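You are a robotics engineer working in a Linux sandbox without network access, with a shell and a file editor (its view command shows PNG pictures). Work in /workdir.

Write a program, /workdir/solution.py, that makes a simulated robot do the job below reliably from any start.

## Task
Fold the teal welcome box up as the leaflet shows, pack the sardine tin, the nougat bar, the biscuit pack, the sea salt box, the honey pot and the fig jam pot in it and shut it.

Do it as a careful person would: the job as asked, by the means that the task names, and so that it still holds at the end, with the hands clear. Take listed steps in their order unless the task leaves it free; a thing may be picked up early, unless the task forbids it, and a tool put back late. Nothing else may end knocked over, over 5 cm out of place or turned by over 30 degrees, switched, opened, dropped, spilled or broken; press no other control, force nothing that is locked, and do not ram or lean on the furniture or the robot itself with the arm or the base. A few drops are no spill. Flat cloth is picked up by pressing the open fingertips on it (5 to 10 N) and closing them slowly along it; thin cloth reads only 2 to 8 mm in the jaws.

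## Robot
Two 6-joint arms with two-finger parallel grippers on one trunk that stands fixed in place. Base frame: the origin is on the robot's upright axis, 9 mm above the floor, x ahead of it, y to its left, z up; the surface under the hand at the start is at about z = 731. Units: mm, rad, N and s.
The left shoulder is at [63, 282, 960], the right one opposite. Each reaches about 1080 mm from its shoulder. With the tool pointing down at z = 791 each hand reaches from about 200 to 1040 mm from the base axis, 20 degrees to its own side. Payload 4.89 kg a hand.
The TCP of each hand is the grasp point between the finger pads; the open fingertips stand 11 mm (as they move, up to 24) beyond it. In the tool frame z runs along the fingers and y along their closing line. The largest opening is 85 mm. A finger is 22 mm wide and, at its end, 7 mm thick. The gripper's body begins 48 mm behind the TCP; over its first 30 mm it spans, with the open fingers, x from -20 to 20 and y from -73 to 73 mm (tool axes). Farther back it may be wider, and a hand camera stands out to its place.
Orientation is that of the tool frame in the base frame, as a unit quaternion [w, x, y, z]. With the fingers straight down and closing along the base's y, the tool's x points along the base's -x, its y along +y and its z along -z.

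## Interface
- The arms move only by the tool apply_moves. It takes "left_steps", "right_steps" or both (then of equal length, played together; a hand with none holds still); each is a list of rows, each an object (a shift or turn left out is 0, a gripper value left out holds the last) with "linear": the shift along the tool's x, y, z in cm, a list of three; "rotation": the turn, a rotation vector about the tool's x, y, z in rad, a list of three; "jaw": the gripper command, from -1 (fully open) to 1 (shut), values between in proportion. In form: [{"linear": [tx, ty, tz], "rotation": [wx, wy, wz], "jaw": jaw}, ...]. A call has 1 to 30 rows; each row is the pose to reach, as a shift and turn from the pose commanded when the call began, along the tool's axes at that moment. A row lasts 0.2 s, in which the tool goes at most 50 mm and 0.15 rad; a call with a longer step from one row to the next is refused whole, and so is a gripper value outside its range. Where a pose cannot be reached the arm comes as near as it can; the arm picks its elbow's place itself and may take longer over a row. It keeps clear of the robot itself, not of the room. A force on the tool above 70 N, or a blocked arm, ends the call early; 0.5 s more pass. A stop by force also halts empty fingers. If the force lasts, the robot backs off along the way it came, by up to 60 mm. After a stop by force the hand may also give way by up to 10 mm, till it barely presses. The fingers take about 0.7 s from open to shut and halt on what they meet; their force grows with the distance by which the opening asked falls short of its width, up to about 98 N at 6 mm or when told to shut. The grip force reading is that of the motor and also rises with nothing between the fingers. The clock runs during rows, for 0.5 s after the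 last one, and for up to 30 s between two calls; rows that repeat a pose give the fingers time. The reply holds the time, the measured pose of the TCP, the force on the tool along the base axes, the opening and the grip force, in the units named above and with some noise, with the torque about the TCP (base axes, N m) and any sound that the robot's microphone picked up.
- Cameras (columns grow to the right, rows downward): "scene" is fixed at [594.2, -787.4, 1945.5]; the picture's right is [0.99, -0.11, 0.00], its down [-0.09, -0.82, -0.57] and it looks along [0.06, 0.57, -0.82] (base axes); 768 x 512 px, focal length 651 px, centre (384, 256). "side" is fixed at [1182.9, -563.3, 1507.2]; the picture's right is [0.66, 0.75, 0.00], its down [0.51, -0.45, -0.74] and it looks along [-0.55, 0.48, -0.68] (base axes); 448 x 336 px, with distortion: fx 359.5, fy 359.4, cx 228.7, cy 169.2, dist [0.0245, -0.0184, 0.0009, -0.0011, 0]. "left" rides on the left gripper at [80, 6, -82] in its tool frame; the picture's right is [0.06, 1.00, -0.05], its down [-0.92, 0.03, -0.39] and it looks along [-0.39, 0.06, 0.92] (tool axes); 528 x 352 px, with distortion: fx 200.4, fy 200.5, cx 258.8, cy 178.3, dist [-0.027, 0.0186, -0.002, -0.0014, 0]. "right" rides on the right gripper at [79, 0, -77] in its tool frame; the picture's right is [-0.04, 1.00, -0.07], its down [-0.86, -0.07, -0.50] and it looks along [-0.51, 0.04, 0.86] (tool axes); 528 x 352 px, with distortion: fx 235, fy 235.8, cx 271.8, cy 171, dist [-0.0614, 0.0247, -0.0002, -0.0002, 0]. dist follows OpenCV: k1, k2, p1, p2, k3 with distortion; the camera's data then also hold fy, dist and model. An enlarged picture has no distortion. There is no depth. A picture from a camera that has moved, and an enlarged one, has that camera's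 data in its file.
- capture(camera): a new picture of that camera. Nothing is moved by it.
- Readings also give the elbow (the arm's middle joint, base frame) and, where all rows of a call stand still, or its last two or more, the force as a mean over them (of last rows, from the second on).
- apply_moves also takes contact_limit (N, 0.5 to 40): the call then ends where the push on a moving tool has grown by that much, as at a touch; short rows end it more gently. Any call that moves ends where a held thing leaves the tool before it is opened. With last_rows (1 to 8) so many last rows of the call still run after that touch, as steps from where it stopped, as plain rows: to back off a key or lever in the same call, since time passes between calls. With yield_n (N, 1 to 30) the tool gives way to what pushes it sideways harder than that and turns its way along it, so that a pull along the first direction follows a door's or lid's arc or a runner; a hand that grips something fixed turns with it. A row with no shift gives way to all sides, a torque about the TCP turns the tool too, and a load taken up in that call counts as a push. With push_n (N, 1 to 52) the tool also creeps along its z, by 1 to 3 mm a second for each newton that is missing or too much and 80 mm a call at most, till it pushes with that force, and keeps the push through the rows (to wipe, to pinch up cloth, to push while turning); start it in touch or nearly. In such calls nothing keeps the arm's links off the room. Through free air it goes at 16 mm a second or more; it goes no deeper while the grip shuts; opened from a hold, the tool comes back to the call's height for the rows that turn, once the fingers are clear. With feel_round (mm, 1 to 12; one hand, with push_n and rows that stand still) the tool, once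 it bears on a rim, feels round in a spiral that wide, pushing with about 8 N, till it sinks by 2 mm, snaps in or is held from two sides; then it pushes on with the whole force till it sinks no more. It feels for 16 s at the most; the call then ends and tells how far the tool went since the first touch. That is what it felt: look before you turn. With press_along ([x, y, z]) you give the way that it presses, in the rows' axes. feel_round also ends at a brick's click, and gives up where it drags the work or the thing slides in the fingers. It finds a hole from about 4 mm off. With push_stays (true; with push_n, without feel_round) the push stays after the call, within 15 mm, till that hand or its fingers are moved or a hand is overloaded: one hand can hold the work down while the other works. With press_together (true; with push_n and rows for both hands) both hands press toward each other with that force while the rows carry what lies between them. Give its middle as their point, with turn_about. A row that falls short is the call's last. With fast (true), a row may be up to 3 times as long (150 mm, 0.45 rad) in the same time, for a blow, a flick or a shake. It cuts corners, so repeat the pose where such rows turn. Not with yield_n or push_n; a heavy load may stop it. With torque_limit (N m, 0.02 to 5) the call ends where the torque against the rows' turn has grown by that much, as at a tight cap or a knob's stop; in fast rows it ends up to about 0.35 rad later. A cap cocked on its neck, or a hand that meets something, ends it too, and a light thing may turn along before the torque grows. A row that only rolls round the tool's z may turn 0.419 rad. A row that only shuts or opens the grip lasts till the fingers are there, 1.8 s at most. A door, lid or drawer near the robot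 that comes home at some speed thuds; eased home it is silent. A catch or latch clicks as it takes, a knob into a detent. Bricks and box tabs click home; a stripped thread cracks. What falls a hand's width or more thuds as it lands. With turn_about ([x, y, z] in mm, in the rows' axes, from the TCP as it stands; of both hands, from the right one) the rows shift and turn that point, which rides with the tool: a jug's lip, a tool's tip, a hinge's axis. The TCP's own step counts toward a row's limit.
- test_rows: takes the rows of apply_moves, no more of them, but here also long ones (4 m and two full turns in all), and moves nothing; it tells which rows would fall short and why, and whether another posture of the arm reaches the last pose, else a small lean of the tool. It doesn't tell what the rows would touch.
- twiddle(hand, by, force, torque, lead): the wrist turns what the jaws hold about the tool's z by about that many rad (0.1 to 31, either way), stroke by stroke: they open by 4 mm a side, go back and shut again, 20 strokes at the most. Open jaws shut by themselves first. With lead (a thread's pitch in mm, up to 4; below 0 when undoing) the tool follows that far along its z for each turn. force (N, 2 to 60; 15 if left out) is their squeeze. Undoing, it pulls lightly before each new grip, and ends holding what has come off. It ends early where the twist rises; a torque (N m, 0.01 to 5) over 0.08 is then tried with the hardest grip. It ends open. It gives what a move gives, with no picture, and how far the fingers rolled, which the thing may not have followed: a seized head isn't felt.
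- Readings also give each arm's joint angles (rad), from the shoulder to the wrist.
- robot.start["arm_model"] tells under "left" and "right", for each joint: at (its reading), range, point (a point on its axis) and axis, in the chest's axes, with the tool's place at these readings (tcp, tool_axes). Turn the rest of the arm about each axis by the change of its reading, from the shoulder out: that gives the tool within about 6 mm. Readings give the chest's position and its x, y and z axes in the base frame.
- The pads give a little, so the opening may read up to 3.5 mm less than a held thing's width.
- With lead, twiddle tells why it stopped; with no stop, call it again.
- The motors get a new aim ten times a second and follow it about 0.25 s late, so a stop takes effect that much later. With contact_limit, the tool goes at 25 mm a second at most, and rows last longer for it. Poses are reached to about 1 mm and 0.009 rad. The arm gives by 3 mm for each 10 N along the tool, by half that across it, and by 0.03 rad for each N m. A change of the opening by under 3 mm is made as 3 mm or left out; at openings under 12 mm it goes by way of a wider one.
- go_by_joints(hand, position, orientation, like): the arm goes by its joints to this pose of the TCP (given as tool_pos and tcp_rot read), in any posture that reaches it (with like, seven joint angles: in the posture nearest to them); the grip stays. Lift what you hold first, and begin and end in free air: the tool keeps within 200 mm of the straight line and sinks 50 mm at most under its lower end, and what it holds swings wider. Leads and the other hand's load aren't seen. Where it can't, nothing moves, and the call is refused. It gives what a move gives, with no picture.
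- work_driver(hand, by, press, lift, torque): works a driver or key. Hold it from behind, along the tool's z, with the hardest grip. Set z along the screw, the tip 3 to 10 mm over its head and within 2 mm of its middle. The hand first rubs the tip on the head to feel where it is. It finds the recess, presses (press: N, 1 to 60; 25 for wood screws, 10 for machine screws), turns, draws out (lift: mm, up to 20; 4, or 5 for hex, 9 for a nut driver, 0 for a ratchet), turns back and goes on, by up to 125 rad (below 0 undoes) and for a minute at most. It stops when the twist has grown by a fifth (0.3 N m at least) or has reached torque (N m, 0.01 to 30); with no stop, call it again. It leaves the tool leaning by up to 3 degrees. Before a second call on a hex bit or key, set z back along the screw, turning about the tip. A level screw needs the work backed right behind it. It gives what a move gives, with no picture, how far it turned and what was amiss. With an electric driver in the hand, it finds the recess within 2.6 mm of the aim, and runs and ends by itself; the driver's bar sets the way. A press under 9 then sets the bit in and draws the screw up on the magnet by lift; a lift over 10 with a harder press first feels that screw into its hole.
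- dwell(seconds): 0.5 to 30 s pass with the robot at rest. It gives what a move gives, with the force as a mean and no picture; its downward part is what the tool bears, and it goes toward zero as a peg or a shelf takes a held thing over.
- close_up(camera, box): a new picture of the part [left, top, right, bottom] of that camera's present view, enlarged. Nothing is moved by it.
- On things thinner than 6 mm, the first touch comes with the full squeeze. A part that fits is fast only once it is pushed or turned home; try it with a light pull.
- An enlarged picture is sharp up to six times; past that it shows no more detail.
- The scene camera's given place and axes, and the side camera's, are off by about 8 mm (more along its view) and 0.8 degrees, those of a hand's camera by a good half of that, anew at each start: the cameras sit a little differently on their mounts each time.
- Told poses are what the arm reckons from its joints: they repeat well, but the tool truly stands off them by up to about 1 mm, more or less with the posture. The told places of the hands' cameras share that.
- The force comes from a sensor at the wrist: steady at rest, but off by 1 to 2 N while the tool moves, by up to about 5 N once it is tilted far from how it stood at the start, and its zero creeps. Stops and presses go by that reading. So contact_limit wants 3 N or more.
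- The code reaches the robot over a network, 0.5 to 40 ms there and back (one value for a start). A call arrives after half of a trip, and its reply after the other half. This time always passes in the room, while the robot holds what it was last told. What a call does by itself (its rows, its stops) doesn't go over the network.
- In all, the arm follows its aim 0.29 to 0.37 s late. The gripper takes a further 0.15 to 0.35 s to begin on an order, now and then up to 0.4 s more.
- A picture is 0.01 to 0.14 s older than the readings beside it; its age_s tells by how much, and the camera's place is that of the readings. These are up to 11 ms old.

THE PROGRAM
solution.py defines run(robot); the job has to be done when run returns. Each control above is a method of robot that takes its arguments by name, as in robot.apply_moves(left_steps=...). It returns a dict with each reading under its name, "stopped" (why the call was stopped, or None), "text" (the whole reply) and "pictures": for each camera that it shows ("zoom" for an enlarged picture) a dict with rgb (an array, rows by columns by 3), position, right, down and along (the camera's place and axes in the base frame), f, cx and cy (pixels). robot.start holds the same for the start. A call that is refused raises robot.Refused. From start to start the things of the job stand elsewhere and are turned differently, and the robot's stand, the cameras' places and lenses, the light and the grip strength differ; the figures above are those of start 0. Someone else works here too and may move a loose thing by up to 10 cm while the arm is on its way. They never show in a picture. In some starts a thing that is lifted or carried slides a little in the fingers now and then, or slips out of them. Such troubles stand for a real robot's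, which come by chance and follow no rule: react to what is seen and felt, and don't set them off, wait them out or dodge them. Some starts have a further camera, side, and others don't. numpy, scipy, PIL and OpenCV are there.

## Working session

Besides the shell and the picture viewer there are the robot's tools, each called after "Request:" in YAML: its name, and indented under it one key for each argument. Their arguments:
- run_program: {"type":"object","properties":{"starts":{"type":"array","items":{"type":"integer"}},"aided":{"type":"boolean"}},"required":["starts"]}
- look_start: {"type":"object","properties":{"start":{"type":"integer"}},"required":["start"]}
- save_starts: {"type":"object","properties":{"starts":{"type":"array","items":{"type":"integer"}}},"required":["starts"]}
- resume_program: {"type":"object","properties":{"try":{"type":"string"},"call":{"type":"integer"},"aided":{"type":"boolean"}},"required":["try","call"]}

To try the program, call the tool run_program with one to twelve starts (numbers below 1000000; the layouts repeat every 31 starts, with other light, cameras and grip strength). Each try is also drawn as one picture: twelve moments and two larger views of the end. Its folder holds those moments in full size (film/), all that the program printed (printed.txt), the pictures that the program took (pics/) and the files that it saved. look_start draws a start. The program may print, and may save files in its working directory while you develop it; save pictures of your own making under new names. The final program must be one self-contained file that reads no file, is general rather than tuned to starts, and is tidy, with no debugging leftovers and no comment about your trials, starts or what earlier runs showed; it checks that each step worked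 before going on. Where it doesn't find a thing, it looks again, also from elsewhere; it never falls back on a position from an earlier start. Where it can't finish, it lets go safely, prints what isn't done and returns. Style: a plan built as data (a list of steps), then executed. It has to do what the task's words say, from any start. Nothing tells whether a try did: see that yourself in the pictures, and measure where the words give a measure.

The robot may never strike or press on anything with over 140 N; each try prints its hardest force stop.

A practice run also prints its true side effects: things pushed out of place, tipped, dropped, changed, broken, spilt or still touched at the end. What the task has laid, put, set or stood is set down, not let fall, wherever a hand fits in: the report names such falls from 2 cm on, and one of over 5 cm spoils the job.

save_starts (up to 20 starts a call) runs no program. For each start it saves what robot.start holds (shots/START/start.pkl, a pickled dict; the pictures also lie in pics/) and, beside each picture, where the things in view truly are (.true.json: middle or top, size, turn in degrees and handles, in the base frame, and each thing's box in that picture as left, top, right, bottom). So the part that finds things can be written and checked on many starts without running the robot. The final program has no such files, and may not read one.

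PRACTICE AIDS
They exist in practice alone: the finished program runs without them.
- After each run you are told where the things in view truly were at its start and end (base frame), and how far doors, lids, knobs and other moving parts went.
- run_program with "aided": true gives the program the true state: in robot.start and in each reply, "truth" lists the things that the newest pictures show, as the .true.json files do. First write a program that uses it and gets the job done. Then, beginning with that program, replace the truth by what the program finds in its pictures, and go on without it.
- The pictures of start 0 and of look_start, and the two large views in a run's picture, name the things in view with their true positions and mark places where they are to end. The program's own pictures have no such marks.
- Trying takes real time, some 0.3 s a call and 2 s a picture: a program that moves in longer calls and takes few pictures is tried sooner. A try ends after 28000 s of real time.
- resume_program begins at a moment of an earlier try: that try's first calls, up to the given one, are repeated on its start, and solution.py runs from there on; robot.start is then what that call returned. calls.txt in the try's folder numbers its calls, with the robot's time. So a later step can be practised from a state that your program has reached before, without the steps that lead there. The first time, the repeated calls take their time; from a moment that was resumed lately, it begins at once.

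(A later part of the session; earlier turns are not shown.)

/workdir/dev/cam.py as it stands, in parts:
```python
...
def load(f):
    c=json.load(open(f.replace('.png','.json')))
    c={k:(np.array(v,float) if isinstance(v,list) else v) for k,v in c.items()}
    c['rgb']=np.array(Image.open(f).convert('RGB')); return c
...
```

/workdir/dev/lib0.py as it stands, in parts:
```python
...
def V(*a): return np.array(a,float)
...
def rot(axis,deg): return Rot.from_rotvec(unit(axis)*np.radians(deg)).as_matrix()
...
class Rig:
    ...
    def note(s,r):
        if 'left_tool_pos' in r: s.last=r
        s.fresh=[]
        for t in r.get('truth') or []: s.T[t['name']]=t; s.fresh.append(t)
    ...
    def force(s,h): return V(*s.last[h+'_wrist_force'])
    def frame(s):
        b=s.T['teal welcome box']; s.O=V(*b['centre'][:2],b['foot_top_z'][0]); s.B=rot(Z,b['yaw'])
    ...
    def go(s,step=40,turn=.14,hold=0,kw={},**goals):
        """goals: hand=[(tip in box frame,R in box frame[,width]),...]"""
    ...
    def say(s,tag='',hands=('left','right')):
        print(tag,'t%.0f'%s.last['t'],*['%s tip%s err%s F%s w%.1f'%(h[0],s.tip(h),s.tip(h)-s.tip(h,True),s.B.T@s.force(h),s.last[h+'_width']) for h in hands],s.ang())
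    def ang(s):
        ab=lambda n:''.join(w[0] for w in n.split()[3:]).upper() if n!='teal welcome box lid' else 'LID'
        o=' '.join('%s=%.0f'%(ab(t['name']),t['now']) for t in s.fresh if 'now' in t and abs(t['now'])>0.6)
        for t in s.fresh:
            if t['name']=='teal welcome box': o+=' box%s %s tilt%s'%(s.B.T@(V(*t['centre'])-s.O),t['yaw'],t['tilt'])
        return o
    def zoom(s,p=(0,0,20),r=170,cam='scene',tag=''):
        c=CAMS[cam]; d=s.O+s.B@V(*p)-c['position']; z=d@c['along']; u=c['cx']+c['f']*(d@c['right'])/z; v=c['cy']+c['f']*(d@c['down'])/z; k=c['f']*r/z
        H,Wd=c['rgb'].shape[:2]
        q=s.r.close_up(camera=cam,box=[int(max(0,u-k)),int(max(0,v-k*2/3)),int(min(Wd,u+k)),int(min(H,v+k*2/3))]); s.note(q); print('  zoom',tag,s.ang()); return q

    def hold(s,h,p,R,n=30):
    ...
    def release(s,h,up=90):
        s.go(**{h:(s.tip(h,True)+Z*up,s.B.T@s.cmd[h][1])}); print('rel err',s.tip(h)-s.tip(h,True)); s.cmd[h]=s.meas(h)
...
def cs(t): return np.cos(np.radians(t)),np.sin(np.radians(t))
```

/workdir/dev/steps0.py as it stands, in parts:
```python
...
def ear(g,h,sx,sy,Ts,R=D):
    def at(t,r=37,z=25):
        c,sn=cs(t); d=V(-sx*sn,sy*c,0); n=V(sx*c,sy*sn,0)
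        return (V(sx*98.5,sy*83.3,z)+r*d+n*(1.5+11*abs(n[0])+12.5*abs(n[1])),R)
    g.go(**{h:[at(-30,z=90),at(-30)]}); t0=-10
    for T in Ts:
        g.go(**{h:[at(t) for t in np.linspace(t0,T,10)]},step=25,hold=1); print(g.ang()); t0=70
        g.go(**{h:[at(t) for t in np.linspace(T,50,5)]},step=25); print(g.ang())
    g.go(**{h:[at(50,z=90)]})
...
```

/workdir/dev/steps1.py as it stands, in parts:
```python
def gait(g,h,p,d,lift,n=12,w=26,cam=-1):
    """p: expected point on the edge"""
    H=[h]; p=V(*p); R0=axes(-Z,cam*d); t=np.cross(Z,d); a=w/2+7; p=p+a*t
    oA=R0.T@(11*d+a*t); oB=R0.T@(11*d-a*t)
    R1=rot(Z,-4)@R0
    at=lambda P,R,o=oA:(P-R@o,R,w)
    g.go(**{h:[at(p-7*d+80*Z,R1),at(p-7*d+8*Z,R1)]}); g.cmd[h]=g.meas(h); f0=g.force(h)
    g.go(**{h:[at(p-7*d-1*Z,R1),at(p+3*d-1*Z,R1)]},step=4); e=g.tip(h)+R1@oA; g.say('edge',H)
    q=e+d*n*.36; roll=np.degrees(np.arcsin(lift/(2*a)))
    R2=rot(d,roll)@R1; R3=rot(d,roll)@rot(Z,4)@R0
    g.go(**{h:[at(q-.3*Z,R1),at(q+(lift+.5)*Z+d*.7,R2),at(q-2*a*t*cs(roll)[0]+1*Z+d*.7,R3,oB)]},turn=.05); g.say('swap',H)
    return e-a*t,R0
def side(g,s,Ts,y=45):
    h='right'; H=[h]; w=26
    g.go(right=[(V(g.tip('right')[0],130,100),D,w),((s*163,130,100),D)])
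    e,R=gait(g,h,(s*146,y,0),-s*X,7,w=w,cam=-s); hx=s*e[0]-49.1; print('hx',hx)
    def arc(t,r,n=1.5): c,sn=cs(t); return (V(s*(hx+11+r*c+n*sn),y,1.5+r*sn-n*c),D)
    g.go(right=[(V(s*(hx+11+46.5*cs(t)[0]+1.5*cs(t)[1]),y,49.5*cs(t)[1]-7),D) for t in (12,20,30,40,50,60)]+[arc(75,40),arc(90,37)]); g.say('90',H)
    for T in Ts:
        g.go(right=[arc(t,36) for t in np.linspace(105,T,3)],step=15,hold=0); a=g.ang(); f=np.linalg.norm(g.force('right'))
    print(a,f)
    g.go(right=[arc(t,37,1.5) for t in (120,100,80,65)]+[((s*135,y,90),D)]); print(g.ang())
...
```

```bash
cd /workdir && head -30 runs/024*/printed.txt; sed -n 44,62p runs/024*/calls.txt | tr '\n' ';'; ls runs/024*/pics/*.png
```

```text
hold [ 2.4 -0.5 50.3] [ -0.5 -57.9   3.4]
edge t17 r tip[-158.5   46.2    0.3] err[-3.1  0.3  1.3] F[-8.4  0.1  0.8] w26.4  box[-1.   0.1  2. ] -177.0 tilt0
swap t20 r tip[-156.7   46.6    5.1] err[-3.3  1.7  0.5] F[-16.4  -0.9  -0.2] w26.4 LS=9 box[0. 0. 2.] -177.0 tilt0
hx 97.02277427894941
90 t22 r tip[-110.7   45.6   39.8] err[-1.2  0.6  1.3] F[-4.1  0.5  2.1] w26.4 LS=88 box[0. 0. 2.] -177.0 tilt0
LS=138 LBE=-6 LFE=-6 box[0. 0. 2.] -177.0 tilt0 12.292273996295396
LS=79 box[0. 0. 2.] -177.0 tilt0
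edge t41 r tip[157.5  44.5  -0.9] err[2.2 0.3 0.1] F[6.9 0.2 2.5] w26.4 LS=79 box[0. 0. 2.] -177.0 tilt0
swap t43 r tip[156.6  45.7   1.7] err[ 4.1 -0.1 -1.8] F[ 9.3 -1.5 -2. ] w26.0 RS=7 LS=79 box[0. 0. 2.] -177.0 tilt0
hx 96.06523282057302
90 t46 r tip[109.7  45.4  38.7] err[1.1 0.4 0.2] F[ 4.1 -0.2  2.8] w26.4 RS=88 LS=79 box[0. 0. 2.] -177.0 tilt0
RS=140 RBE=-9 RFE=-9 box[-1.   0.1  2. ] -177.0 tilt0 13.76263056250512
RS=80 LS=79 box[-1.   0.1  2. ] -177.0 tilt0
  zoom  RS=80 LS=79 box[-1.   0.1  2. ] -177.0 tilt0
rel err [  3.1   1.3 -24.1]
hold [ 2.3 -0.5 49. ] [ 0.3 55.7  3.1]
RFE=115 RS=85 WT=1 box[-1.   0.1  2. ] -178.0 tilt0
RFE=59 WT=1 LS=79 box[-1.   0.1  2. ] -178.0 tilt0
LFE=113 WT=1 LS=84 box[-1.   0.1  2. ] -178.0 tilt0
LFE=58 WT=1 RS=76 box[-1.   0.1  2. ] -178.0 tilt0
edge t90 l tip[   9.4 -201.3    0.6] err[-1.7 -2.5  1.6] F[-0.1 -4.3  5.2] w26.0 WT=1 RS=76 LS=77 box[-1.   0.1  2. ] -178.0 tilt0
swap t92 l tip[   9.8 -200.5    6.4] err[-0.5 -4.1 -0.5] F[  1.1 -12.2   1. ] w26.0 IW=2 WT=3 FW=4 RFE=59 RS=76 box[-1.   0.1  2. ] -178.0 tilt0
hook t95 l tip[  11.3 -134.    44.1] err[-0.7 -0.8  0.1] F[ 0.6 -2.7  2.7] w26.0 IW=12 WT=96 FW=2 RFE=59 LFE=57 box[-0.9  1.1  2. ] -178.0 tilt0
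bend t97 l tip[   8.8 -147.8   17. ] err[-3.2 -4.1 17.5] F[  5.5 -16.   41.2] w26.0 IW=4 WT=87 RFE=59 LFE=57 box[-0.9  1.1  2. ] -178.0 tilt0
15 t98 l tip[   9.  -147.6   17.2] err[-3.  -5.   4.5] F[ -2.6 -13.2  12. ] w26.0 IW=4 WT=88 RFE=59 LFE=57 box[-0.9  1.1  2. ] -178.0 tilt0
30 t100 l tip[   9.6 -145.8   23.2] err[-2.4 -7.7 -1.3] F[ -3.8 -17.2   1.5] w26.0 IW=-2 WT=87 FW=7 RFE=59 LFE=57 box[-0.9  1.1  2. ] -177.0 tilt0
45 t101 l tip[  10.2 -135.1   30.3] err[-1.8 -4.2 -0.6] F[ -3.5 -10.8   2.8] w26.0 IW=8 WT=103 FW=18 RFE=69 LFE=69 box[-0.9  1.1  2. ] -177.0 tilt0
60 t102 l tip[   9.9 -127.3   37.1] err[-2.1 -5.9  2.2] F[  0.2 -16.3   9.9] w26.0 IW=4 WT=109 FW=30 RFE=87 LFE=86 box[-0.9  1.1  2. ] -177.0 tilt0
up t103 l tip[   9.6 -109.6   46.6] err[-2.4 -6.4  8.6] F[  2.1 -19.   23. ] w26.4 WT=111 FW=55 RFE=127 LFE=127 box[-0.9  1.1  2. ] -177.0 tilt0
  zoom  WT=111 FW=55 RFE=127 LFE=127 box[-0.9  1.1  2. ] -177.0 tilt0
44 84.2 s apply_moves;45 84.3 s capture;46 87.8 s apply_moves;47 89.6 s apply_moves;48 92.3 s apply_moves;49 95.0 s apply_moves;50 96.9 s apply_moves;51 98.2 s apply_moves;52 99.5 s apply_moves;53 100.6 s apply_moves;54 101.6 s apply_moves;55 102.9 s apply_moves;56 102.9 s close_up;57 105.4 s apply_moves;58 108.7 s apply_moves;59 110.2 s apply_moves;60 111.5 s apply_moves;61 112.6 s apply_moves;62 113.7 s apply_moves;runs/024_start13/pics/000_left.png
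runs/024_start13/pics/000_right.png
runs/024_start13/pics/000_scene.png
runs/024_start13/pics/000_side.png
runs/024_start13/pics/038_zoom.png
runs/024_start13/pics/058_left.png
runs/024_start13/pics/072_zoom.png
runs/024_start13/pics/083_zoom.png
runs/024_start13/pics/091_zoom.png
```

```bash
cd /workdir
cat > dev/steps2.py <<'EOF'
def front(g,x=12):
    h='left'; H=[h]
    g.go(left=((0,-203,90),D)); g.note(g.r.capture(camera='left'))
    e,R=gait(g,h,(x,-189.5,0),Y,12,w=26)
    at=lambda y,z,w=26:((x,y-11,z),R,w); hy=e[1]+102.8; print('hy',hy)
    g.go(left=[at(hy-100*cs(t)[0],103*cs(t)[1]-12) for t in (12,20,28)]+[at(hy-46-53*cs(t)[0],14+53*cs(t)[1]-12-(t-40)/12) for t in (50,65,80)]); g.say('hook',H)
    pol=lambda a,r=74:(hy-r*cs(a)[0],1.5+r*cs(a)[1])
    for a in (52,62,72,82):
        g.go(left=at(*pol(a))); g.say(a,H)
    w=54; g.go(left=at(*pol(90),w),hold=3); g.say(90,H)
    oB=R.T@V(w/2+7,11,0); xb=x+w/2+7
    def atB(y,z,yaw): Q=rot(Z,yaw)@R; return (V(xb,y,z)-Q@oB,Q,w)
    for a,yaw in ((100,10),(110,20),(118,30)):
        g.go(left=atB(*pol(a),yaw)); g.say(a,H)
    g.zoom((0,-100,30),120,'side')
    for y,z,yaw in ((41,58,45),(43,53,60),(44,51,75),(44,49,90)):
        g.go(left=atB(hy+y,z,yaw)); g.say((y,z),H)
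    g.zoom((0,-100,30),120,'side')
    at=lambda y,z,w:((xb-11,y-w/2,z),D,w)
    for b in (15,30,45,60,75,88):
        c,s=cs(b); y=6.8+33*c+.5*s
        g.go(left=at(hy+y,50.7-33*s-1.5*c,y+2.5),step=3,hold=2); g.say(b,H)
        if np.linalg.norm(g.force(h))>35: break
    g.zoom((0,-100,30),120,'side')
EOF
cat > dev/e8.py <<'EOF'
def run(robot):
    global CAMS
    CAMS=pickle.load(open('/workdir/shots/13/start.pkl','rb'))['pictures']
    g=Rig(robot); g.note(robot.capture(camera='left')); g.frame(); g.jaw=dict(left=0,right=0); g.B=rot(Z,-177.3)
    front(g)
EOF
cat dev/lib0.py dev/steps0.py dev/steps1.py dev/steps2.py dev/e8.py > solution.py
```

```text
(no output)
```

Request:
resume_program:
  try: "024_start13"
  call: 44
  aided: true

```text
start 13: the program ran to its end; ended at 119 s after 28 calls; force stops 0; side effects: welcome box is still touched; welcome box inner is still touched; picture: runs/025_start13/film.png
truly, at the start (base frame, mm): teal welcome box middle [711.0, 33.0, 740.0], turned -177.0 degrees; sardine tin middle [1054.0, -274.0, 750.0], turned 179.0 degrees; teal welcome box inside top [712.0, 31.0, 741.0], turned -177.0 degrees; nougat bar middle [750.0, 278.0, 749.0], turned 88.0 degrees; biscuit pack middle [780.0, -466.0, 753.0], turned 120.0 degrees; sea salt box middle [948.0, -241.0, 756.0], turned -77.0 degrees; honey pot middle [706.0, 401.0, 758.0], turned 107.0 degrees; fig jam pot middle [630.0, 349.0, 758.0], turned -138.0 degrees; teal welcome box inner wall middle [702.0, 199.0, 740.0], turned to -0.0 degrees (shut 90.0, open 0.0); teal welcome box wall top middle [704.0, 172.0, 740.0], turned to -0.0 degrees (shut 90.0, open 0.0); teal welcome box front wall middle [705.0, 144.0, 740.0], turned to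 -0.0 degrees (shut 90.0, open 0.0); teal welcome box right front ear middle [584.0, 139.0, 740.0], turned to -0.0 degrees (shut 90.0, open 0.0); teal welcome box left front ear middle [826.0, 152.0, 740.0], turned to -0.0 degrees (shut 90.0, open 0.0); teal welcome box right side middle [590.0, 26.0, 740.0], turned to -0.0 degrees (shut 90.0, open 0.0); tennis ball middle [895.0, 422.0, 775.0], turned -29.0 degrees; teal welcome box left side middle [832.0, 40.0, 740.0], turned to 0.0 degrees (shut 90.0, open 0.0)
truly, at the end (base frame, mm): teal welcome box middle [712.0, 33.0, 740.0], turned -178.0 degrees; sardine tin middle [1054.0, -274.0, 750.0], turned 179.0 degrees; teal welcome box inside top [712.0, 31.0, 741.0], turned -178.0 degrees; nougat bar middle [750.0, 278.0, 749.0], turned 88.0 degrees; biscuit pack middle [780.0, -466.0, 753.0], turned 120.0 degrees; sea salt box middle [948.0, -241.0, 756.0], turned -77.0 degrees; honey pot middle [706.0, 401.0, 758.0], turned 107.0 degrees; fig jam pot middle [630.0, 349.0, 758.0], turned -138.0 degrees; teal welcome box wall top middle [708.0, 117.0, 790.0], turned to 75.5 degrees (shut 90.0, open 0.0); teal welcome box inner wall middle [710.0, 90.0, 795.0], turned to 5.5 degrees (shut 90.0, open 0.0); teal welcome box front wall middle [708.0, 120.0, 764.0], turned to 88.4 degrees (shut 90.0, open 0.0); teal welcome box right front ear middle [637.0, 103.0, 767.0], turned to 108.3 degrees (shut 90.0, open 0.0); teal welcome box back wall middle [717.0, -79.0, 740.0], turned to 0.1 degrees (shut 90.0, open 0.0); teal welcome box right side middle [613.0, 28.0, 764.0], turned to 83.4 degrees (shut 90.0, open 0.0); teal welcome box right back ear middle [617.0, -82.0, 764.0], turned to -0.2 degrees (shut 90.0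, open 0.0); teal welcome box left back ear middle [816.0, -74.0, 764.0], turned to -0.6 degrees (shut 90.0, open 0.0)
truly, parts that move: teal welcome box inner wall turns from 90 (shut) to 0 (open) degrees: -0 at the start, -0 to 14.7 on the way, 5.5 at the end; teal welcome box wall top turns from 90 (shut) to 0 (open) degrees: -0 at the start, -0 to 75.6 on the way, 75.5 at the end; teal welcome box front wall turns from 90 (shut) to 0 (open) degrees: -0 at the start, -0 to 95.1 on the way, 88.4 at the end; teal welcome box right front ear turns from 90 (shut) to 0 (open) degrees: -0 at the start, -9.4 to 135.4 on the way, 108.3 at the end; teal welcome box left front ear turns from 90 (shut) to 0 (open) degrees: -0 at the start, -5.8 to 118.9 on the way, 118.9 at the end; teal welcome box right side turns from 90 (shut) to 0 (open) degrees: -0 at the start, -0 to 140.2 on the way, 83.4 at the end; teal welcome box left side turns from 90 (shut) to 0 (open) degrees: 0 at the start, 0 to 138.2 on the way, 77.2 at the end; teal welcome box back wall turns from 90 (shut) to 0 (open) degrees: -0 at the start, -0 to 0.1 on the way, 0.1 at the end
l tip[  12.3 -121.9   72.5] err[ 0.3 -2.   0.6] F[ 0.4 -3.3  0.4] w26.0 IW=12 WT=62 FW=39 RFE=63 LFE=63 box[0. 0. 2.] -178.0 tilt0
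82 t99 l tip[  12.4 -109.2   75.8] err[ 0.4 -1.9  1. ] F[ 1.6 -2.8  0.7] w26.0 IW=11 WT=63 FW=48 RFE=69 LFE=68 box[0. 0. 2.] -178.0 tilt0
90 t101 l tip[ 11.9 -98.9  76.8] err[-0.1 -1.9  1.3] F[-1.2 -3.   2.4] w54.1 IW=11 WT=67 FW=54 RFE=74 LFE=75 box[0. 0. 2.] -178.0 tilt0
100 t102 l tip[ 14.4 -91.4  75.6] err[-0.1 -1.5  1.2] F[ 0.1 -2.2  1.7] w54.1 IW=11 WT=67 FW=63 RFE=83 LFE=83 box[0. 0. 2.] -178.0 tilt0
110 t103 l tip[ 17.8 -84.   73. ] err[ 0.  -1.4  1.9] F[-0.1 -2.3  3.4] w54.1 IW=11 WT=66 FW=73 RFE=96 LFE=97 box[0. 0. 2.] -178.0 tilt0
118 t104 l tip[ 22.8 -78.5  69.4] err[ 0.7 -0.7  2.5] F[-0.1 -1.9  4.4] w54.1 IW=11 WT=66 FW=80 RFE=108 LFE=108 box[0. 0. 2.] -178.0 tilt0
  zoom  IW=11 WT=66 FW=80 RFE=108 LFE=108 box[0. 0. 2.] -178.0 tilt0
(41, 58) t105 l tip[ 29.6 -76.5  63.8] err[-0.1  0.3  5.8] F[ 0.6  1.8 10.1] w54.4 IW=12 WT=66 FW=86 RFE=118 LFE=119 box[0. 0. 2.] -178.0 tilt0
(43, 53) t106 l tip[ 36.8 -76.7  59.8] err[-1.7  1.3  6.8] F[-3.1  3.2 11.4] w54.4 WT=67 IW=12 RFE=126 FW=91 RS=76 box[0. 0. 2.] -178.0 tilt0
(44, 51) t107 l tip[ 45.7 -76.6  57.6] err[-2.1  1.1  6.6] F[-3.5  2.8  9.8] w54.4 WT=68 IW=12 RFE=132 FW=93 RS=79 box[0. 0. 2.] -178.0 tilt0
(44, 49) t108 l tip[ 54.8 -75.5  55.4] err[-2.2  0.5  6.4] F[-4.7  1.5 11.1] w54.4 RFE=135 WT=68 IW=12 FW=95 RS=81 box[0. 0. 2.] -178.0 tilt0
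  zoom  RFE=135 WT=68 IW=12 FW=95 RS=81 box[0. 0. 2.] -178.0 tilt0
15 t111 l tip[ 35.6 -68.2  44.7] err[ 0.6 -0.4  4. ] F[ 3.  -1.3  8. ] w43.5 IW=9 WT=72 RFE=121 FW=92 RS=82 box[0. 0. 2.] -178.0 tilt0
30 t113 l tip[ 34.  -70.8  38.9] err[-1.  -1.4  6. ] F[ 1.6 -3.8 11.4] w40.0 WT=70 IW=8 RFE=116 FW=93 RS=82 box[0. 0. 2.] -178.0 tilt0
45 t115 l tip[ 33.5 -73.9  35.5] err[-1.5 -1.9  9.2] F[ 1.7 -5.5 18.5] w35.5 WT=68 IW=8 FW=93 RFE=114 RS=82 box[0. 0. 2.] -178.0 tilt0
60 t116 l tip[ 33.5 -76.6  33.9] err[-1.5 -1.3 12.5] F[ 1.8 -5.3 24.8] w30.4 WT=70 IW=6 FW=93 RFE=116 RS=82 box[0. 0. 2.] -178.0 tilt0
75 t118 l tip[ 33.5 -77.6  32.7] err[-1.5  1.7 14.3] F[ 4.5  1.6 29.6] w30.4 WT=76 IW=3 FW=92 RFE=116 RS=83 box[0. 0. 2.] -178.0 tilt0
STOP stopped in row 4 (left hand): the held thing left the tool; the commanded pose is now the measured o
88 t119 l tip[ 33.4 -80.5  33. ] err[0. 0. 0.] F[ 1.2 -1.   2.8] w30.4 WT=76 IW=5 FW=88 RFE=108 RS=83 box[0. 0. 2.] -178.0 tilt0
  zoom  WT=76 IW=5 FW=88 RFE=108 RS=83 box[0. 0. 2.] -178.0 tilt0
```

```bash
cd /workdir && cat > mont.py <<'EOF'
import sys
from PIL import Image
out,cols=sys.argv[1],int(sys.argv[2]); ims=[Image.open(f).convert('RGB') for f in sys.argv[3:]]
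w=max(i.width for i in ims); h=max(i.height for i in ims)
k=min(1,1400/(w*cols)); w,h=int(w*k),int(h*k)
M=Image.new('RGB',(w*cols,h*((len(ims)+cols-1)//cols)))
for n,i in enumerate(ims):
    s=min(w/i.width,h/i.height); M.paste(i.resize((int(i.width*s),int(i.height*s)),Image.LANCZOS),(n%cols*w,n//cols*h))
M.save(out)
EOF
python3 mont.py pics/a.png 3 $(ls runs/025*/pics/*zoom.png)
```

```text
(no output)
```

View /workdir/pics/a.png

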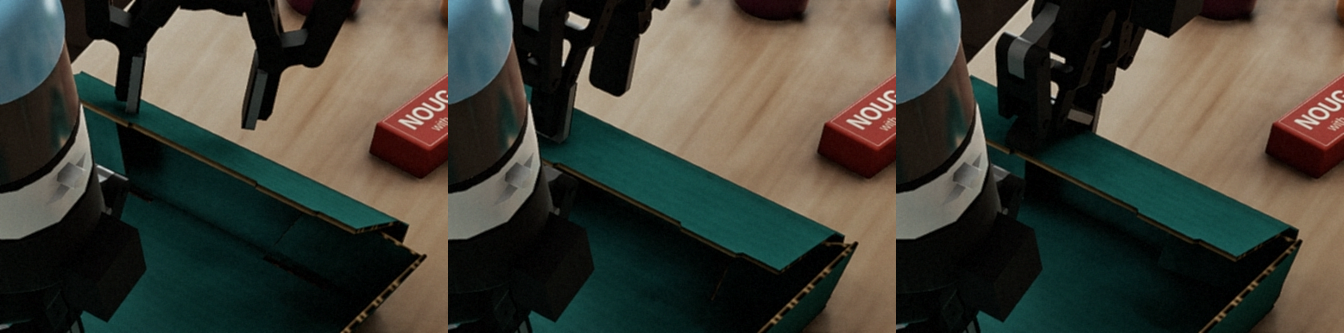

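```bash
cd /workdir
cat > dev/e9.py <<'EOF'
def run(robot):
    global CAMS
    CAMS=robot.start['pictures']
    g=Rig(robot); g.frame()
    g.hold('left',(0,-58),rot(X,25)@D,50)
    s=1; y=45
    side(g,s,[140])
    def arc(t,r,n=1.5): c,sn=cs(t); return (V(s*(96.2+11+r*c+n*sn),y,1.5+r*sn-n*c),D)
    g.go(right=[((135,y,60),D),arc(50,40)])
    def stroke(T,dz,n,hold=0):
        for i in range(n):
            g.go(right=[arc(t,40) for t in (100,120,140)]+[(arc(T,40)[0]-dz*Z,D)],step=15,hold=hold)
        g.say((T,dz,n),['right'])
        g.go(right=[arc(t,40) for t in (140,120,100,80,60)]); print('   rest',g.ang())
    stroke(150,9,1); stroke(150,9,3); stroke(156,14,1); stroke(156,14,3); g.zoom(); stroke(163,19,1); stroke(163,19,3); stroke(163,19,3); stroke(163,19,1,hold=24); g.zoom()
    g.note(robot.dwell(seconds=20)); print(g.ang())
EOF
cat dev/lib0.py dev/steps0.py dev/steps1.py dev/steps2.py dev/e9.py > solution.py
```

```text
(no output)
```

Request:
run_program:
  starts: [13]
  aided: true

```text
start 13: the program ran to its end; ended at 99 s after 40 calls; force stops 0; side effects: welcome box is still touched; picture: runs/026_start13/film.png
truly, at the start (base frame, mm): teal welcome box middle [711.0, 33.0, 740.0], turned -177.0 degrees; sardine tin middle [1054.0, -274.0, 750.0], turned 179.0 degrees; teal welcome box inside top [712.0, 31.0, 741.0], turned -177.0 degrees; nougat bar middle [750.0, 278.0, 749.0], turned 88.0 degrees; biscuit pack middle [780.0, -466.0, 753.0], turned 120.0 degrees; sea salt box middle [948.0, -241.0, 756.0], turned -77.0 degrees; honey pot middle [706.0, 401.0, 758.0], turned 107.0 degrees; fig jam pot middle [630.0, 349.0, 758.0], turned -138.0 degrees; teal welcome box inner wall middle [702.0, 199.0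, 740.0], turned to -0.0 degrees (shut 90.0, open 0.0); teal welcome box wall top middle [704.0, 172.0, 740.0], turned to -0.0 degrees (shut 90.0, open 0.0); teal welcome box front wall middle [705.0, 144.0, 740.0], turned to -0.0 degrees (shut 90.0, open 0.0); teal welcome box right front ear middle [584.0, 139.0, 740.0], turned to -0.0 degrees (shut 90.0, open 0.0); teal welcome box left front ear middle [826.0, 152.0, 740.0], turned to -0.0 degrees (shut 90.0, open 0.0); teal welcome box right side middle [590.0, 26.0, 740.0], turned to -0.0 degrees (shut 90.0, open 0.0); tennis ball middle [895.0, 422.0, 775.0], turned -29.0 degrees; teal welcome box left side middle [832.0, 40.0, 740.0], turned to 0.0 degrees (shut 90.0, open 0.0)
truly, at the end (base frame, mm): teal welcome box middle [713.0, 34.0, 740.0], turned -176.0 degrees; sardine tin middle [1054.0, -274.0, 750.0], turned 179.0 degrees; teal welcome box inside top [713.0, 32.0, 741.0], turned -176.0 degrees; nougat bar middle [750.0, 278.0, 749.0], turned 88.0 degrees; biscuit pack middle [780.0, -466.0, 753.0], turned 120.0 degrees; sea salt box middle [948.0, -241.0, 756.0], turned -77.0 degrees; honey pot middle [706.0, 401.0, 758.0], turned 107.0 degrees; fig jam pot middle [630.0, 349.0, 758.0], turned -138.0 degrees; teal welcome box front wall middle [706.0, 145.0, 740.0], turned to 0.0 degrees (shut 90.0, open 0.0); teal welcome box right side middle [620.0, 28.0, 764.0], turned to 97.0 degrees (shut 90.0, open 0.0); teal welcome box right back ear middle [607.0, -76.0, 766.0], turned to -45.2 degrees (shut 90.0, open 0.0); teal welcome box wall top middle [704.0, 172.0, 740.0], turned to -0.0 degrees (shut 90.0, open 0.0); teal welcome box inner wall middle [702.0, 200.0, 740.0], turned to -0.0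 degrees (shut 90.0, open 0.0); teal welcome box right front ear middle [593.0, 130.0, 767.0], turned to -45.2 degrees (shut 90.0, open 0.0); teal welcome box left front ear middle [827.0, 153.0, 740.0], turned to 0.0 degrees (shut 90.0, open 0.0); teal welcome box left side middle [834.0, 41.0, 740.0], turned to 0.0 degrees (shut 90.0, open 0.0)
truly, parts that move: teal welcome box inner wall turns from 90 (shut) to 0 (open) degrees: -0 at the start, -0 to -0 on the way, -0 at the end; teal welcome box wall top turns from 90 (shut) to 0 (open) degrees: -0 at the start, -0 to -0 on the way, -0 at the end; teal welcome box front wall turns from 90 (shut) to 0 (open) degrees: -0 at the start, -0 to -0 on the way, 0 at the end; teal welcome box right front ear turns from 90 (shut) to 0 (open) degrees: -0 at the start, -78.9 to -0 on the way, -45.2 at the end; teal welcome box left front ear turns from 90 (shut) to 0 (open) degrees: -0 at the start, -0 to -0 on the way, 0 at the end; teal welcome box right side turns from 90 (shut) to 0 (open) degrees: -0 at the start, -0 to 162.2 on the way, 97 at the end; teal welcome box left side turns from 90 (shut) to 0 (open) degrees: 0 at the start, 0 to 0 on the way, 0 at the end; teal welcome box back wall turns from 90 (shut) to 0 (open) degrees: -0 at the start, -0 to -0 on the way, 0 at the end
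hold [ 1.5  0.2 50.1] [ -0.4 -57.8   3.3]
edge t16 r tip[156.6  44.6  -1.1] err[ 1.3  0.4 -0.1] F[3.6 0.8 1.3] w26.4  box[-1.   0.1  2. ] -177.0 tilt0
swap t19 r tip[155.6  45.9   1.7] err[ 4.  -0.  -1.6] F[ 9.5 -0.7 -2.1] w26.0 RS=7 box[-1.   0.1  2. ] -177.0 tilt0
hx 95.17588360175651
90 t21 r tip[109.1  45.   39.2] err[ 1.4 -0.   0.7] F[ 3.5 -0.1  1.8] w26.4 RS=89 box[-1.   0.1  2. ] -177.0 tilt0
RS=136 RBE=-2 RFE=-2 box[-1.   0.1  2. ] -177.0 tilt0 7.58023746329889
RS=68 RFE=-1 RBE=-1 box[-1.   0.1  2. ] -177.0 tilt0
(150, 9, 1) t28 r tip[75.5 45.3 23.1] err[2.2 0.3 9.3] F[12.2  3.9 21.1] w26.9 RS=146 RBE=-24 RFE=-24 box[-1.   0.1  2. ] -177.0 tilt0
   rest RS=75 RBE=-11 RFE=-11 box[-1.   0.1  2. ] -177.0 tilt0
(150, 9, 3) t35 r tip[74.3 45.1 21.6] err[1.  0.1 7.8] F[ 6.7  1.7 17.6] w26.9 RS=150 RBE=-37 RFE=-37 box[-1.   0.1  2. ] -177.0 tilt0
   rest RS=84 RBE=-18 RFE=-18 box[-1.   0.1  2. ] -177.0 tilt0
(156, 14, 1) t39 r tip[71.3 45.  16.3] err[ 0.  -0.  11.1] F[ 3.4  0.2 18. ] w26.9 RBE=-67 RS=159 RFE=-67 box[-1.   0.1  2. ] -177.0 tilt0
STOP stopped in row 4 (right hand): the held thing left the tool; the commanded pose is now the measured 
   rest RS=88 RBE=-35 RFE=-35 box[-1.   0.1  2. ] -177.0 tilt0
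(156, 14, 3) t46 r tip[70.9 44.4 14.6] err[-0.3 -0.6  9.4] F[ 7.2  2.5 21.9] w26.0 RBE=-78 RS=161 RFE=-78 box[-1.   0.1  2. ] -177.0 tilt0
   rest RS=92 RBE=-40 RFE=-40 box[-1.   0.1  2. ] -177.0 tilt0
  zoom  RS=92 RBE=-40 RFE=-40 box[-1.   0.1  2. ] -177.0 tilt0
(163, 19, 1) t50 r tip[70.8 43.9 13.6] err[ 1.4 -1.1 18. ] F[16.8  4.1 39.9] w26.9 RBE=-79 RS=162 RFE=-79 box[-1.   0.1  2. ] -177.0 tilt0
   rest RS=93 RBE=-41 RFE=-41 box[-1.   0.1  2. ] -177.0 tilt0
(163, 19, 3) t59 r tip[70.9 43.9 13.3] err[ 1.5 -1.1 17.7] F[16.9  3.4 38.3] w26.9 RBE=-79 RS=162 RFE=-79 box[-1.   0.1  2. ] -177.0 tilt0
   rest RS=96 RBE=-44 RFE=-44 box[-1.   0.1  2. ] -177.0 tilt0
(163, 19, 3) t68 r tip[71.  43.9 13.4] err[ 1.6 -1.1 17.8] F[18.6  3.3 39.8] w26.9 RBE=-79 RS=162 RFE=-79 box[-2.   0.1  2. ] -177.0 tilt0
   rest RS=96 RBE=-45 RFE=-45 box[-2.   0.1  2. ] -177.0 tilt0
(163, 19, 1) t77 r tip[70.5 44.5 13.2] err[ 1.1 -0.5 17.6] F[16.7  5.7 39.2] w26.9 RBE=-79 RS=162 RFE=-79 box[-2.  -0.9  2. ] -176.0 tilt0
   rest RS=97 RBE=-45 RFE=-45 box[-2.  -0.9  2. ] -176.0 tilt0
  zoom  RS=97 RBE=-45 RFE=-45 box[-2.  -0.9  2. ] -176.0 tilt0
RS=97 RBE=-45 RFE=-45 box[-2.  -0.9  2. ] -176.0 tilt0
```

```bash
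cd /workdir
python3 - <<'EOF'
import re
s=open('/workdir/dev/steps1.py').read()
s=s.replace("g.go(right=[arc(t,36) for t in np.linspace(105,T,3)],step=15,hold=0)","g.go(right=[arc(t,40) for t in (112,125,140)]+[(arc(T,40)[0]-9*Z,D)],step=15,hold=0)")
s=s.replace("    for T in Ts:\n","    g.go(right=(*arc(95,39),0))\n    for T in Ts:\n")
open('/workdir/dev/steps1.py','w').write(s)
s=open('/workdir/dev/steps0.py').read()
s=s.replace("[at(-30,z=90),at(-30)]}); t0=-10","[at(-50,z=90),at(-50)]}); t0=-30")
open('/workdir/dev/steps0.py','w').write(s)
EOF
cat > dev/e7.py <<'EOF'
def run(robot):
    global CAMS
    CAMS=robot.start['pictures']
    g=Rig(robot); g.frame()
    g.hold('left',(0,-58),rot(X,25)@D,50)
    side(g,-1,[153]*6); side(g,1,[153]*6); g.zoom()
    g.release('left',110); g.go(left=((0,-130,100),D)); g.hold('right',(0,55),rot(X,-25)@D,50)
    ear(g,'left',1,-1,[125]); ear(g,'left',-1,-1,[125])
    front(g)
EOF
cat dev/lib0.py dev/steps0.py dev/steps1.py dev/steps2.py dev/e7.py > solution.py
```

```text
(no output)
```

Request:
run_program:
  starts: [13]
  aided: true

```text
start 13: the program crashed; ended at 21 s after 9 calls; force stops 0; side effects: welcome box is still touched; welcome box left side is still touched; picture: runs/027_start13/film.png
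truly, at the start (base frame, mm): teal welcome box middle [711.0, 33.0, 740.0], turned -177.0 degrees; sardine tin middle [1054.0, -274.0, 750.0], turned 179.0 degrees; teal welcome box inside top [712.0, 31.0, 741.0], turned -177.0 degrees; nougat bar middle [750.0, 278.0, 749.0], turned 88.0 degrees; biscuit pack middle [780.0, -466.0, 753.0], turned 120.0 degrees; sea salt box middle [948.0, -241.0, 756.0], turned -77.0 degrees; honey pot middle [706.0, 401.0, 758.0], turned 107.0 degrees; fig jam pot middle [630.0, 349.0, 758.0], turned -138.0 degrees; teal welcome box inner wall middle [702.0, 199.0, 740.0], turned to -0.0 degrees (shut 90.0, open 0.0); teal welcome box wall top middle [704.0, 172.0, 740.0], turned to -0.0 degrees (shut 90.0, open 0.0); teal welcome box front wall middle [705.0, 144.0, 740.0], turned to -0.0 degrees (shut 90.0, open 0.0); teal welcome box right front ear middle [584.0, 139.0, 740.0], turned to -0.0 degrees (shut 90.0, open 0.0); teal welcome box left front ear middle [826.0, 152.0, 740.0], turned to -0.0 degrees (shut 90.0, open 0.0); teal welcome box right side middle [590.0, 26.0, 740.0], turned to -0.0 degrees (shut 90.0, open 0.0); tennis ball middle [895.0, 422.0, 775.0], turned -29.0 degrees; teal welcome box left side middle [832.0, 40.0, 740.0], turned to 0.0 degrees (shut 90.0, open 0.0)
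truly, at the end (base frame, mm): teal welcome box middle [711.0, 33.0, 740.0], turned -177.0 degrees; sardine tin middle [1054.0, -274.0, 750.0], turned 179.0 degrees; teal welcome box inside top [711.0, 31.0, 741.0], turned -177.0 degrees; nougat bar middle [750.0, 278.0, 749.0], turned 88.0 degrees; biscuit pack middle [780.0, -466.0, 753.0], turned 120.0 degrees; sea salt box middle [948.0, -241.0, 756.0], turned -77.0 degrees; honey pot middle [706.0, 401.0, 758.0], turned 107.0 degrees; fig jam pot middle [630.0, 349.0, 758.0], turned -138.0 degrees; teal welcome box front wall middle [705.0, 144.0, 740.0], turned to 0.0 degrees (shut 90.0, open 0.0); teal welcome box left side middle [831.0, 39.0, 743.0], turned to 7.9 degrees (shut 90.0, open 0.0); teal welcome box wall top middle [704.0, 172.0, 740.0], turned to -0.0 degrees (shut 90.0, open 0.0); teal welcome box left back ear middle [837.0, -72.0, 743.0], turned to 0.0 degrees (shut 90.0, open 0.0); teal welcome box inner wall middle [703.0, 199.0, 740.0], turned to -0.0 degrees (shut 90.0, open 0.0); teal welcome box right front ear middle [584.0, 140.0, 740.0], turned to 0.0 degrees (shut 90.0, open 0.0); teal welcome box left front ear middle [826.0, 151.0, 743.0], turned to 0.0 degrees (shut 90.0, open 0.0); teal welcome box right side middle [590.0, 27.0, 740.0], turned to 0.0 degrees (shut 90.0, open 0.0)
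truly, parts that move: teal welcome box inner wall turns from 90 (shut) to 0 (open) degrees: -0 at the start, -0 to -0 on the way, -0 at the end; teal welcome box wall top turns from 90 (shut) to 0 (open) degrees: -0 at the start, -0 to -0 on the way, -0 at the end; teal welcome box front wall turns from 90 (shut) to 0 (open) degrees: -0 at the start, -0 to -0 on the way, 0 at the end; teal welcome box right front ear turns from 90 (shut) to 0 (open) degrees: -0 at the start, -0 to -0 on the way, 0 at the end; teal welcome box left front ear turns from 90 (shut) to 0 (open) degrees: -0 at the start, -0 to -0 on the way, 0 at the end; teal welcome box right side turns from 90 (shut) to 0 (open) degrees: -0 at the start, -0 to -0 on the way, 0 at the end; teal welcome box left side turns from 90 (shut) to 0 (open) degrees: 0 at the start, 0 to 7.9 on the way, 7.9 at the end; teal welcome box back wall turns from 90 (shut) to 0 (open) degrees: -0 at the start, -0 to -0 on the way, 0 at the end
hold [-0.8  0.7 49.7] [  0.1 -58.    3.3]
edge t19 r tip[-158.1   45.7    0.4] err[-2.7 -0.1  1.4] F[-10.   -1.    0.5] w26.0  box[-1.   0.1  2. ] -177.0 tilt0
   >> right hand out of reach, approached as far as the arm can: row 8 (row 8: joint 3 at its end (1 is at the shoulder); short by 3.0 mm and 0.052 rad)
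Traceback (most recent call last):
  File "solution.py", line 205, in run
    side(g,-1,[153]*6); side(g,1,[153]*6); g.zoom()
    ~~~~^^^^^^^^^^^^^^
  File "solution.py", line 145, in side
    e,R=gait(g,h,(s*146,y,0),-s*X,7,w=w,cam=-s); hx=s*e[0]-49.1; print('hx',hx)
        ~~~~^^^^^^^^^^^^^^^^^^^^^^^^^^^^^^^^^^^
  File "solution.py", line 140, in gait
    g.go(**{h:[at(q-.3*Z,R1),at(q+(lift+.5)*Z+d*.7,R2),at(q-2*a*t*cs(roll)[0]+1*Z+d*.7,R3,oB)]},turn=.05); g.say('swap',H)
    ~~~~^^^^^^^^^^^^^^^^^^^^^^^^^^^^^^^^^^^^^^^^^^^^^^^^^^^^^^^^^^^^^^^^^^^^^^^^^^^^^^^^^^^^^^^^^^^^^^^^^
  File "solution.py", line 66, in go
    return s.rows(paths,**kw)
           ~~~~~~^^^^^^^^^^^^
  File "solution.py", line 46, in rows
    if 'out of reach' in r['text'] or 'passed its limit' in r['text']: raise RuntimeError('short')
                                                                       ^^^^^^^^^^^^^^^^^^^^^^^^^^^
RuntimeError: short
```

```bash
cd /workdir && python3 - <<'EOF'
s=open('/workdir/dev/steps1.py').read()
s=s.replace("w=26,cam=-1):","w=26,cam=-1,m=1):").replace("t=np.cross(Z,d); a","t=m*np.cross(Z,d); a").replace("R1=rot(Z,-4)@R0","R1=rot(Z,-4*m)@R0").replace("R2=rot(d,roll)@R1; R3=rot(d,roll)@rot(Z,4)@R0","R2=rot(d,roll*m)@R1; R3=rot(d,roll*m)@rot(Z,4*m)@R0").replace("w=w,cam=-s)","w=w,cam=-s,m=s)")
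open('/workdir/dev/steps1.py','w').write(s)
EOF
cat dev/lib0.py dev/steps0.py dev/steps1.py dev/steps2.py dev/e7.py > solution.py
```

```text
(no output)
```

Request:
run_program:
  starts: [13]
  aided: true

```text
start 13: the program ran to its end; ended at 128 s after 72 calls; force stops 0; side effects: welcome box is still touched; welcome box front is still touched; welcome box inner is still touched; picture: runs/028_start13/film.png
truly, at the start (base frame, mm): teal welcome box middle [711.0, 33.0, 740.0], turned -177.0 degrees; sardine tin middle [1054.0, -274.0, 750.0], turned 179.0 degrees; teal welcome box inside top [712.0, 31.0, 741.0], turned -177.0 degrees; nougat bar middle [750.0, 278.0, 749.0], turned 88.0 degrees; biscuit pack middle [780.0, -466.0, 753.0], turned 120.0 degrees; sea salt box middle [948.0, -241.0, 756.0], turned -77.0 degrees; honey pot middle [706.0, 401.0, 758.0], turned 107.0 degrees; fig jam pot middle [630.0, 349.0, 758.0], turned -138.0 degrees; teal welcome box inner wall middle [702.0, 199.0, 740.0], turned to -0.0 degrees (shut 90.0, open 0.0); teal welcome box wall top middle [704.0, 172.0, 740.0], turned to -0.0 degrees (shut 90.0, open 0.0); teal welcome box front wall middle [705.0, 144.0, 740.0], turned to -0.0 degrees (shut 90.0, open 0.0); teal welcome box right front ear middle [584.0, 139.0, 740.0], turned to -0.0 degrees (shut 90.0, open 0.0); teal welcome box left front ear middle [826.0, 152.0, 740.0], turned to -0.0 degrees (shut 90.0, open 0.0); teal welcome box right side middle [590.0, 26.0, 740.0], turned to -0.0 degrees (shut 90.0, open 0.0); tennis ball middle [895.0, 422.0, 775.0], turned -29.0 degrees; teal welcome box left side middle [832.0, 40.0, 740.0], turned to 0.0 degrees (shut 90.0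, open 0.0)
truly, at the end (base frame, mm): teal welcome box middle [711.0, 33.0, 740.0], turned -177.0 degrees; sardine tin middle [1054.0, -274.0, 750.0], turned 179.0 degrees; teal welcome box inside top [711.0, 31.0, 741.0], turned -177.0 degrees; nougat bar middle [750.0, 278.0, 749.0], turned 88.0 degrees; biscuit pack middle [780.0, -466.0, 753.0], turned 120.0 degrees; sea salt box middle [948.0, -241.0, 756.0], turned -77.0 degrees; honey pot middle [706.0, 401.0, 758.0], turned 107.0 degrees; fig jam pot middle [630.0, 349.0, 758.0], turned -138.0 degrees; teal welcome box wall top middle [707.0, 119.0, 789.0], turned to 96.6 degrees (shut 90.0, open 0.0); teal welcome box right front ear middle [640.0, 113.0, 764.0], turned to 89.4 degrees (shut 90.0, open 0.0); teal welcome box inner wall middle [708.0, 92.0, 785.0], turned to 4.0 degrees (shut 90.0, open 0.0); teal welcome box front wall middle [707.0, 121.0, 764.0], turned to 86.3 degrees (shut 90.0, open 0.0); teal welcome box back wall middle [717.0, -78.0, 740.0], turned to 0.0 degrees (shut 90.0, open 0.0); teal welcome box left front ear middle [774.0, 120.0, 764.0], turned to 89.4 degrees (shut 90.0, open 0.0); teal welcome box right side middle [615.0, 28.0, 764.0], turned to 90.1 degrees (shut 90.0, open 0.0); teal welcome box left back ear middle [819.0, -72.0, 764.0], turned to -13.3 degrees (shut 90.0, open 0.0)
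truly, parts that move: teal welcome box inner wall turns from 90 (shut) to 0 (open) degrees: -0 at the start, -0 to 15.3 on the way, 4 at the end; teal welcome box wall top turns from 90 (shut) to 0 (open) degrees: -0 at the start, -0 to 96.6 on the way, 96.6 at the end; teal welcome box front wall turns from 90 (shut) to 0 (open) degrees: -0 at the start, -0 to 91.2 on the way, 86.3 at the end; teal welcome box right front ear turns from 90 (shut) to 0 (open) degrees: -0 at the start, -58.3 to 123 on the way, 89.4 at the end; teal welcome box left front ear turns from 90 (shut) to 0 (open) degrees: -0 at the start, -31.2 to 122.6 on the way, 89.4 at the end; teal welcome box right side turns from 90 (shut) to 0 (open) degrees: -0 at the start, -0 to 155.6 on the way, 90.1 at the end; teal welcome box left side turns from 90 (shut) to 0 (open) degrees: 0 at the start, 0 to 148.3 on the way, 84.3 at the end; teal welcome box back wall turns from 90 (shut) to 0 (open) degrees: -0 at the start, -0 to -0 on the way, 0 at the end
71 box[0. 0. 2.] -177.0 tilt0
90 t110 l tip[ 11.7 -98.1  75.7] err[-0.3 -0.6  0.2] F[-1.8 -2.7  1.6] w54.1 IW=12 WT=73 FW=49 RFE=72 LFE=72 LBE=-13 LS=71 box[0. 0. 2.] -177.0 tilt0
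100 t111 l tip[ 14.  -91.2  74.2] err[-0.4 -0.8 -0.2] F[-0.8 -2.6  1.4] w54.1 IW=12 WT=74 FW=58 RFE=80 LFE=80 LBE=-13 LS=71 box[0. 0. 2.] -177.0 tilt0
110 t112 l tip[ 17.8 -83.5  71.6] err[ 0.  -0.3  0.5] F[-0.2 -2.1  2.7] w54.1 IW=12 WT=74 FW=67 RFE=94 LFE=94 LBE=-13 LS=72 box[0. 0. 2.] -177.0 tilt0
118 t113 l tip[ 21.9 -78.3  68.1] err[-0.1 -0.   1.2] F[ 0.4 -1.8  3.5] w54.1 IW=12 WT=74 FW=75 RFE=105 LFE=106 LBE=-13 LS=73 box[0. 0. 2.] -177.0 tilt0
  zoom  IW=12 WT=74 FW=75 RFE=105 LFE=106 LBE=-13 LS=73 box[0. 0. 2.] -177.0 tilt0
(41, 58) t114 l tip[ 30.  -75.8  62. ] err[0.3 1.6 4. ] F[0.5 1.8 9.4] w54.4 IW=13 WT=74 FW=80 RFE=114 LBE=-13 LFE=115 RS=77 box[0. 0. 2.] -177.0 tilt0
(43, 53) t115 l tip[ 37.3 -76.9  58.1] err[-1.2  1.6  5.1] F[-0.7  3.4 11.1] w54.7 IW=13 WT=78 RFE=119 FW=82 RS=80 LBE=-13 LS=80 box[0. 0. 2.] -177.0 tilt0
(44, 51) t116 l tip[ 46.5 -77.1  55.6] err[-1.3  1.1  4.6] F[-1.9  2.2  8.5] w54.7 IW=13 RFE=119 WT=80 FW=80 RS=82 LBE=-13 LS=81 box[0. 0. 2.] -177.0 tilt0
(44, 49) t117 l tip[ 56.3 -76.   50.9] err[-0.7  0.6  1.9] F[-1.8 -0.3  3.6] w55.3 RFE=107 IW=13 WT=84 FW=72 RS=82 LBE=-13 LS=81 box[0. 0. 2.] -177.0 tilt0
  zoom  RFE=106 IW=13 WT=84 FW=72 RS=82 LBE=-13 LS=81 box[0. 0. 2.] -177.0 tilt0
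STOP stopped in row 6 (left hand): the held thing left the tool; the commanded pose is now the measured o
15 t119 l tip[ 45.  -70.7  46. ] err[0. 0. 0.] F[ 0.2 -2.1  2.2] w42.3 RFE=104 IW=8 WT=73 FW=90 RS=85 LBE=-13 LS=84 box[0. 0. 2.] -177.0 tilt0
30 t122 l tip[ 36.2 -72.5  36.5] err[ 1.2 -2.6  3.6] F[ 6.9 -7.6 10.3] w40.5 WT=72 IW=8 RFE=104 FW=91 RS=85 LFE=104 LBE=-13 box[0. 0. 2.] -177.0 tilt0
45 t123 l tip[ 35.4 -74.8  33.7] err[ 0.4 -2.3  7.4] F[ 3.7 -8.9 18.2] w36.0 WT=71 IW=9 RFE=102 FW=91 RS=85 LFE=102 LBE=-13 box[0. 0. 2.] -177.0 tilt0
60 t125 l tip[ 34.9 -77.8  32. ] err[-0.1 -1.9 10.6] F[ 6.2 -7.2 25.1] w31.6 WT=72 IW=10 RFE=102 FW=91 RS=86 LFE=102 LBE=-13 box[0. 0. 2.] -177.0 tilt0
75 t126 l tip[ 34.5 -79.2  29.5] err[-0.5  0.6 11.1] F[ 6.2 -0.9 25.3] w31.6 WT=89 IW=4 RFE=97 FW=89 RS=89 LFE=98 LBE=-13 box[0. 0. 2.] -177.0 tilt0
88 t128 l tip[ 34.4 -81.2  28.6] err[-0.6  2.3 10.9] F[ 4.6  3.1 25.4] w31.6 WT=97 RFE=89 IW=4 FW=86 LFE=89 RS=90 LBE=-13 box[0. 0. 2.] -177.0 tilt0
  zoom  WT=97 RFE=89 IW=4 FW=86 LFE=89 RS=90 LBE=-13 box[0. 0. 2.] -177.0 tilt0
```

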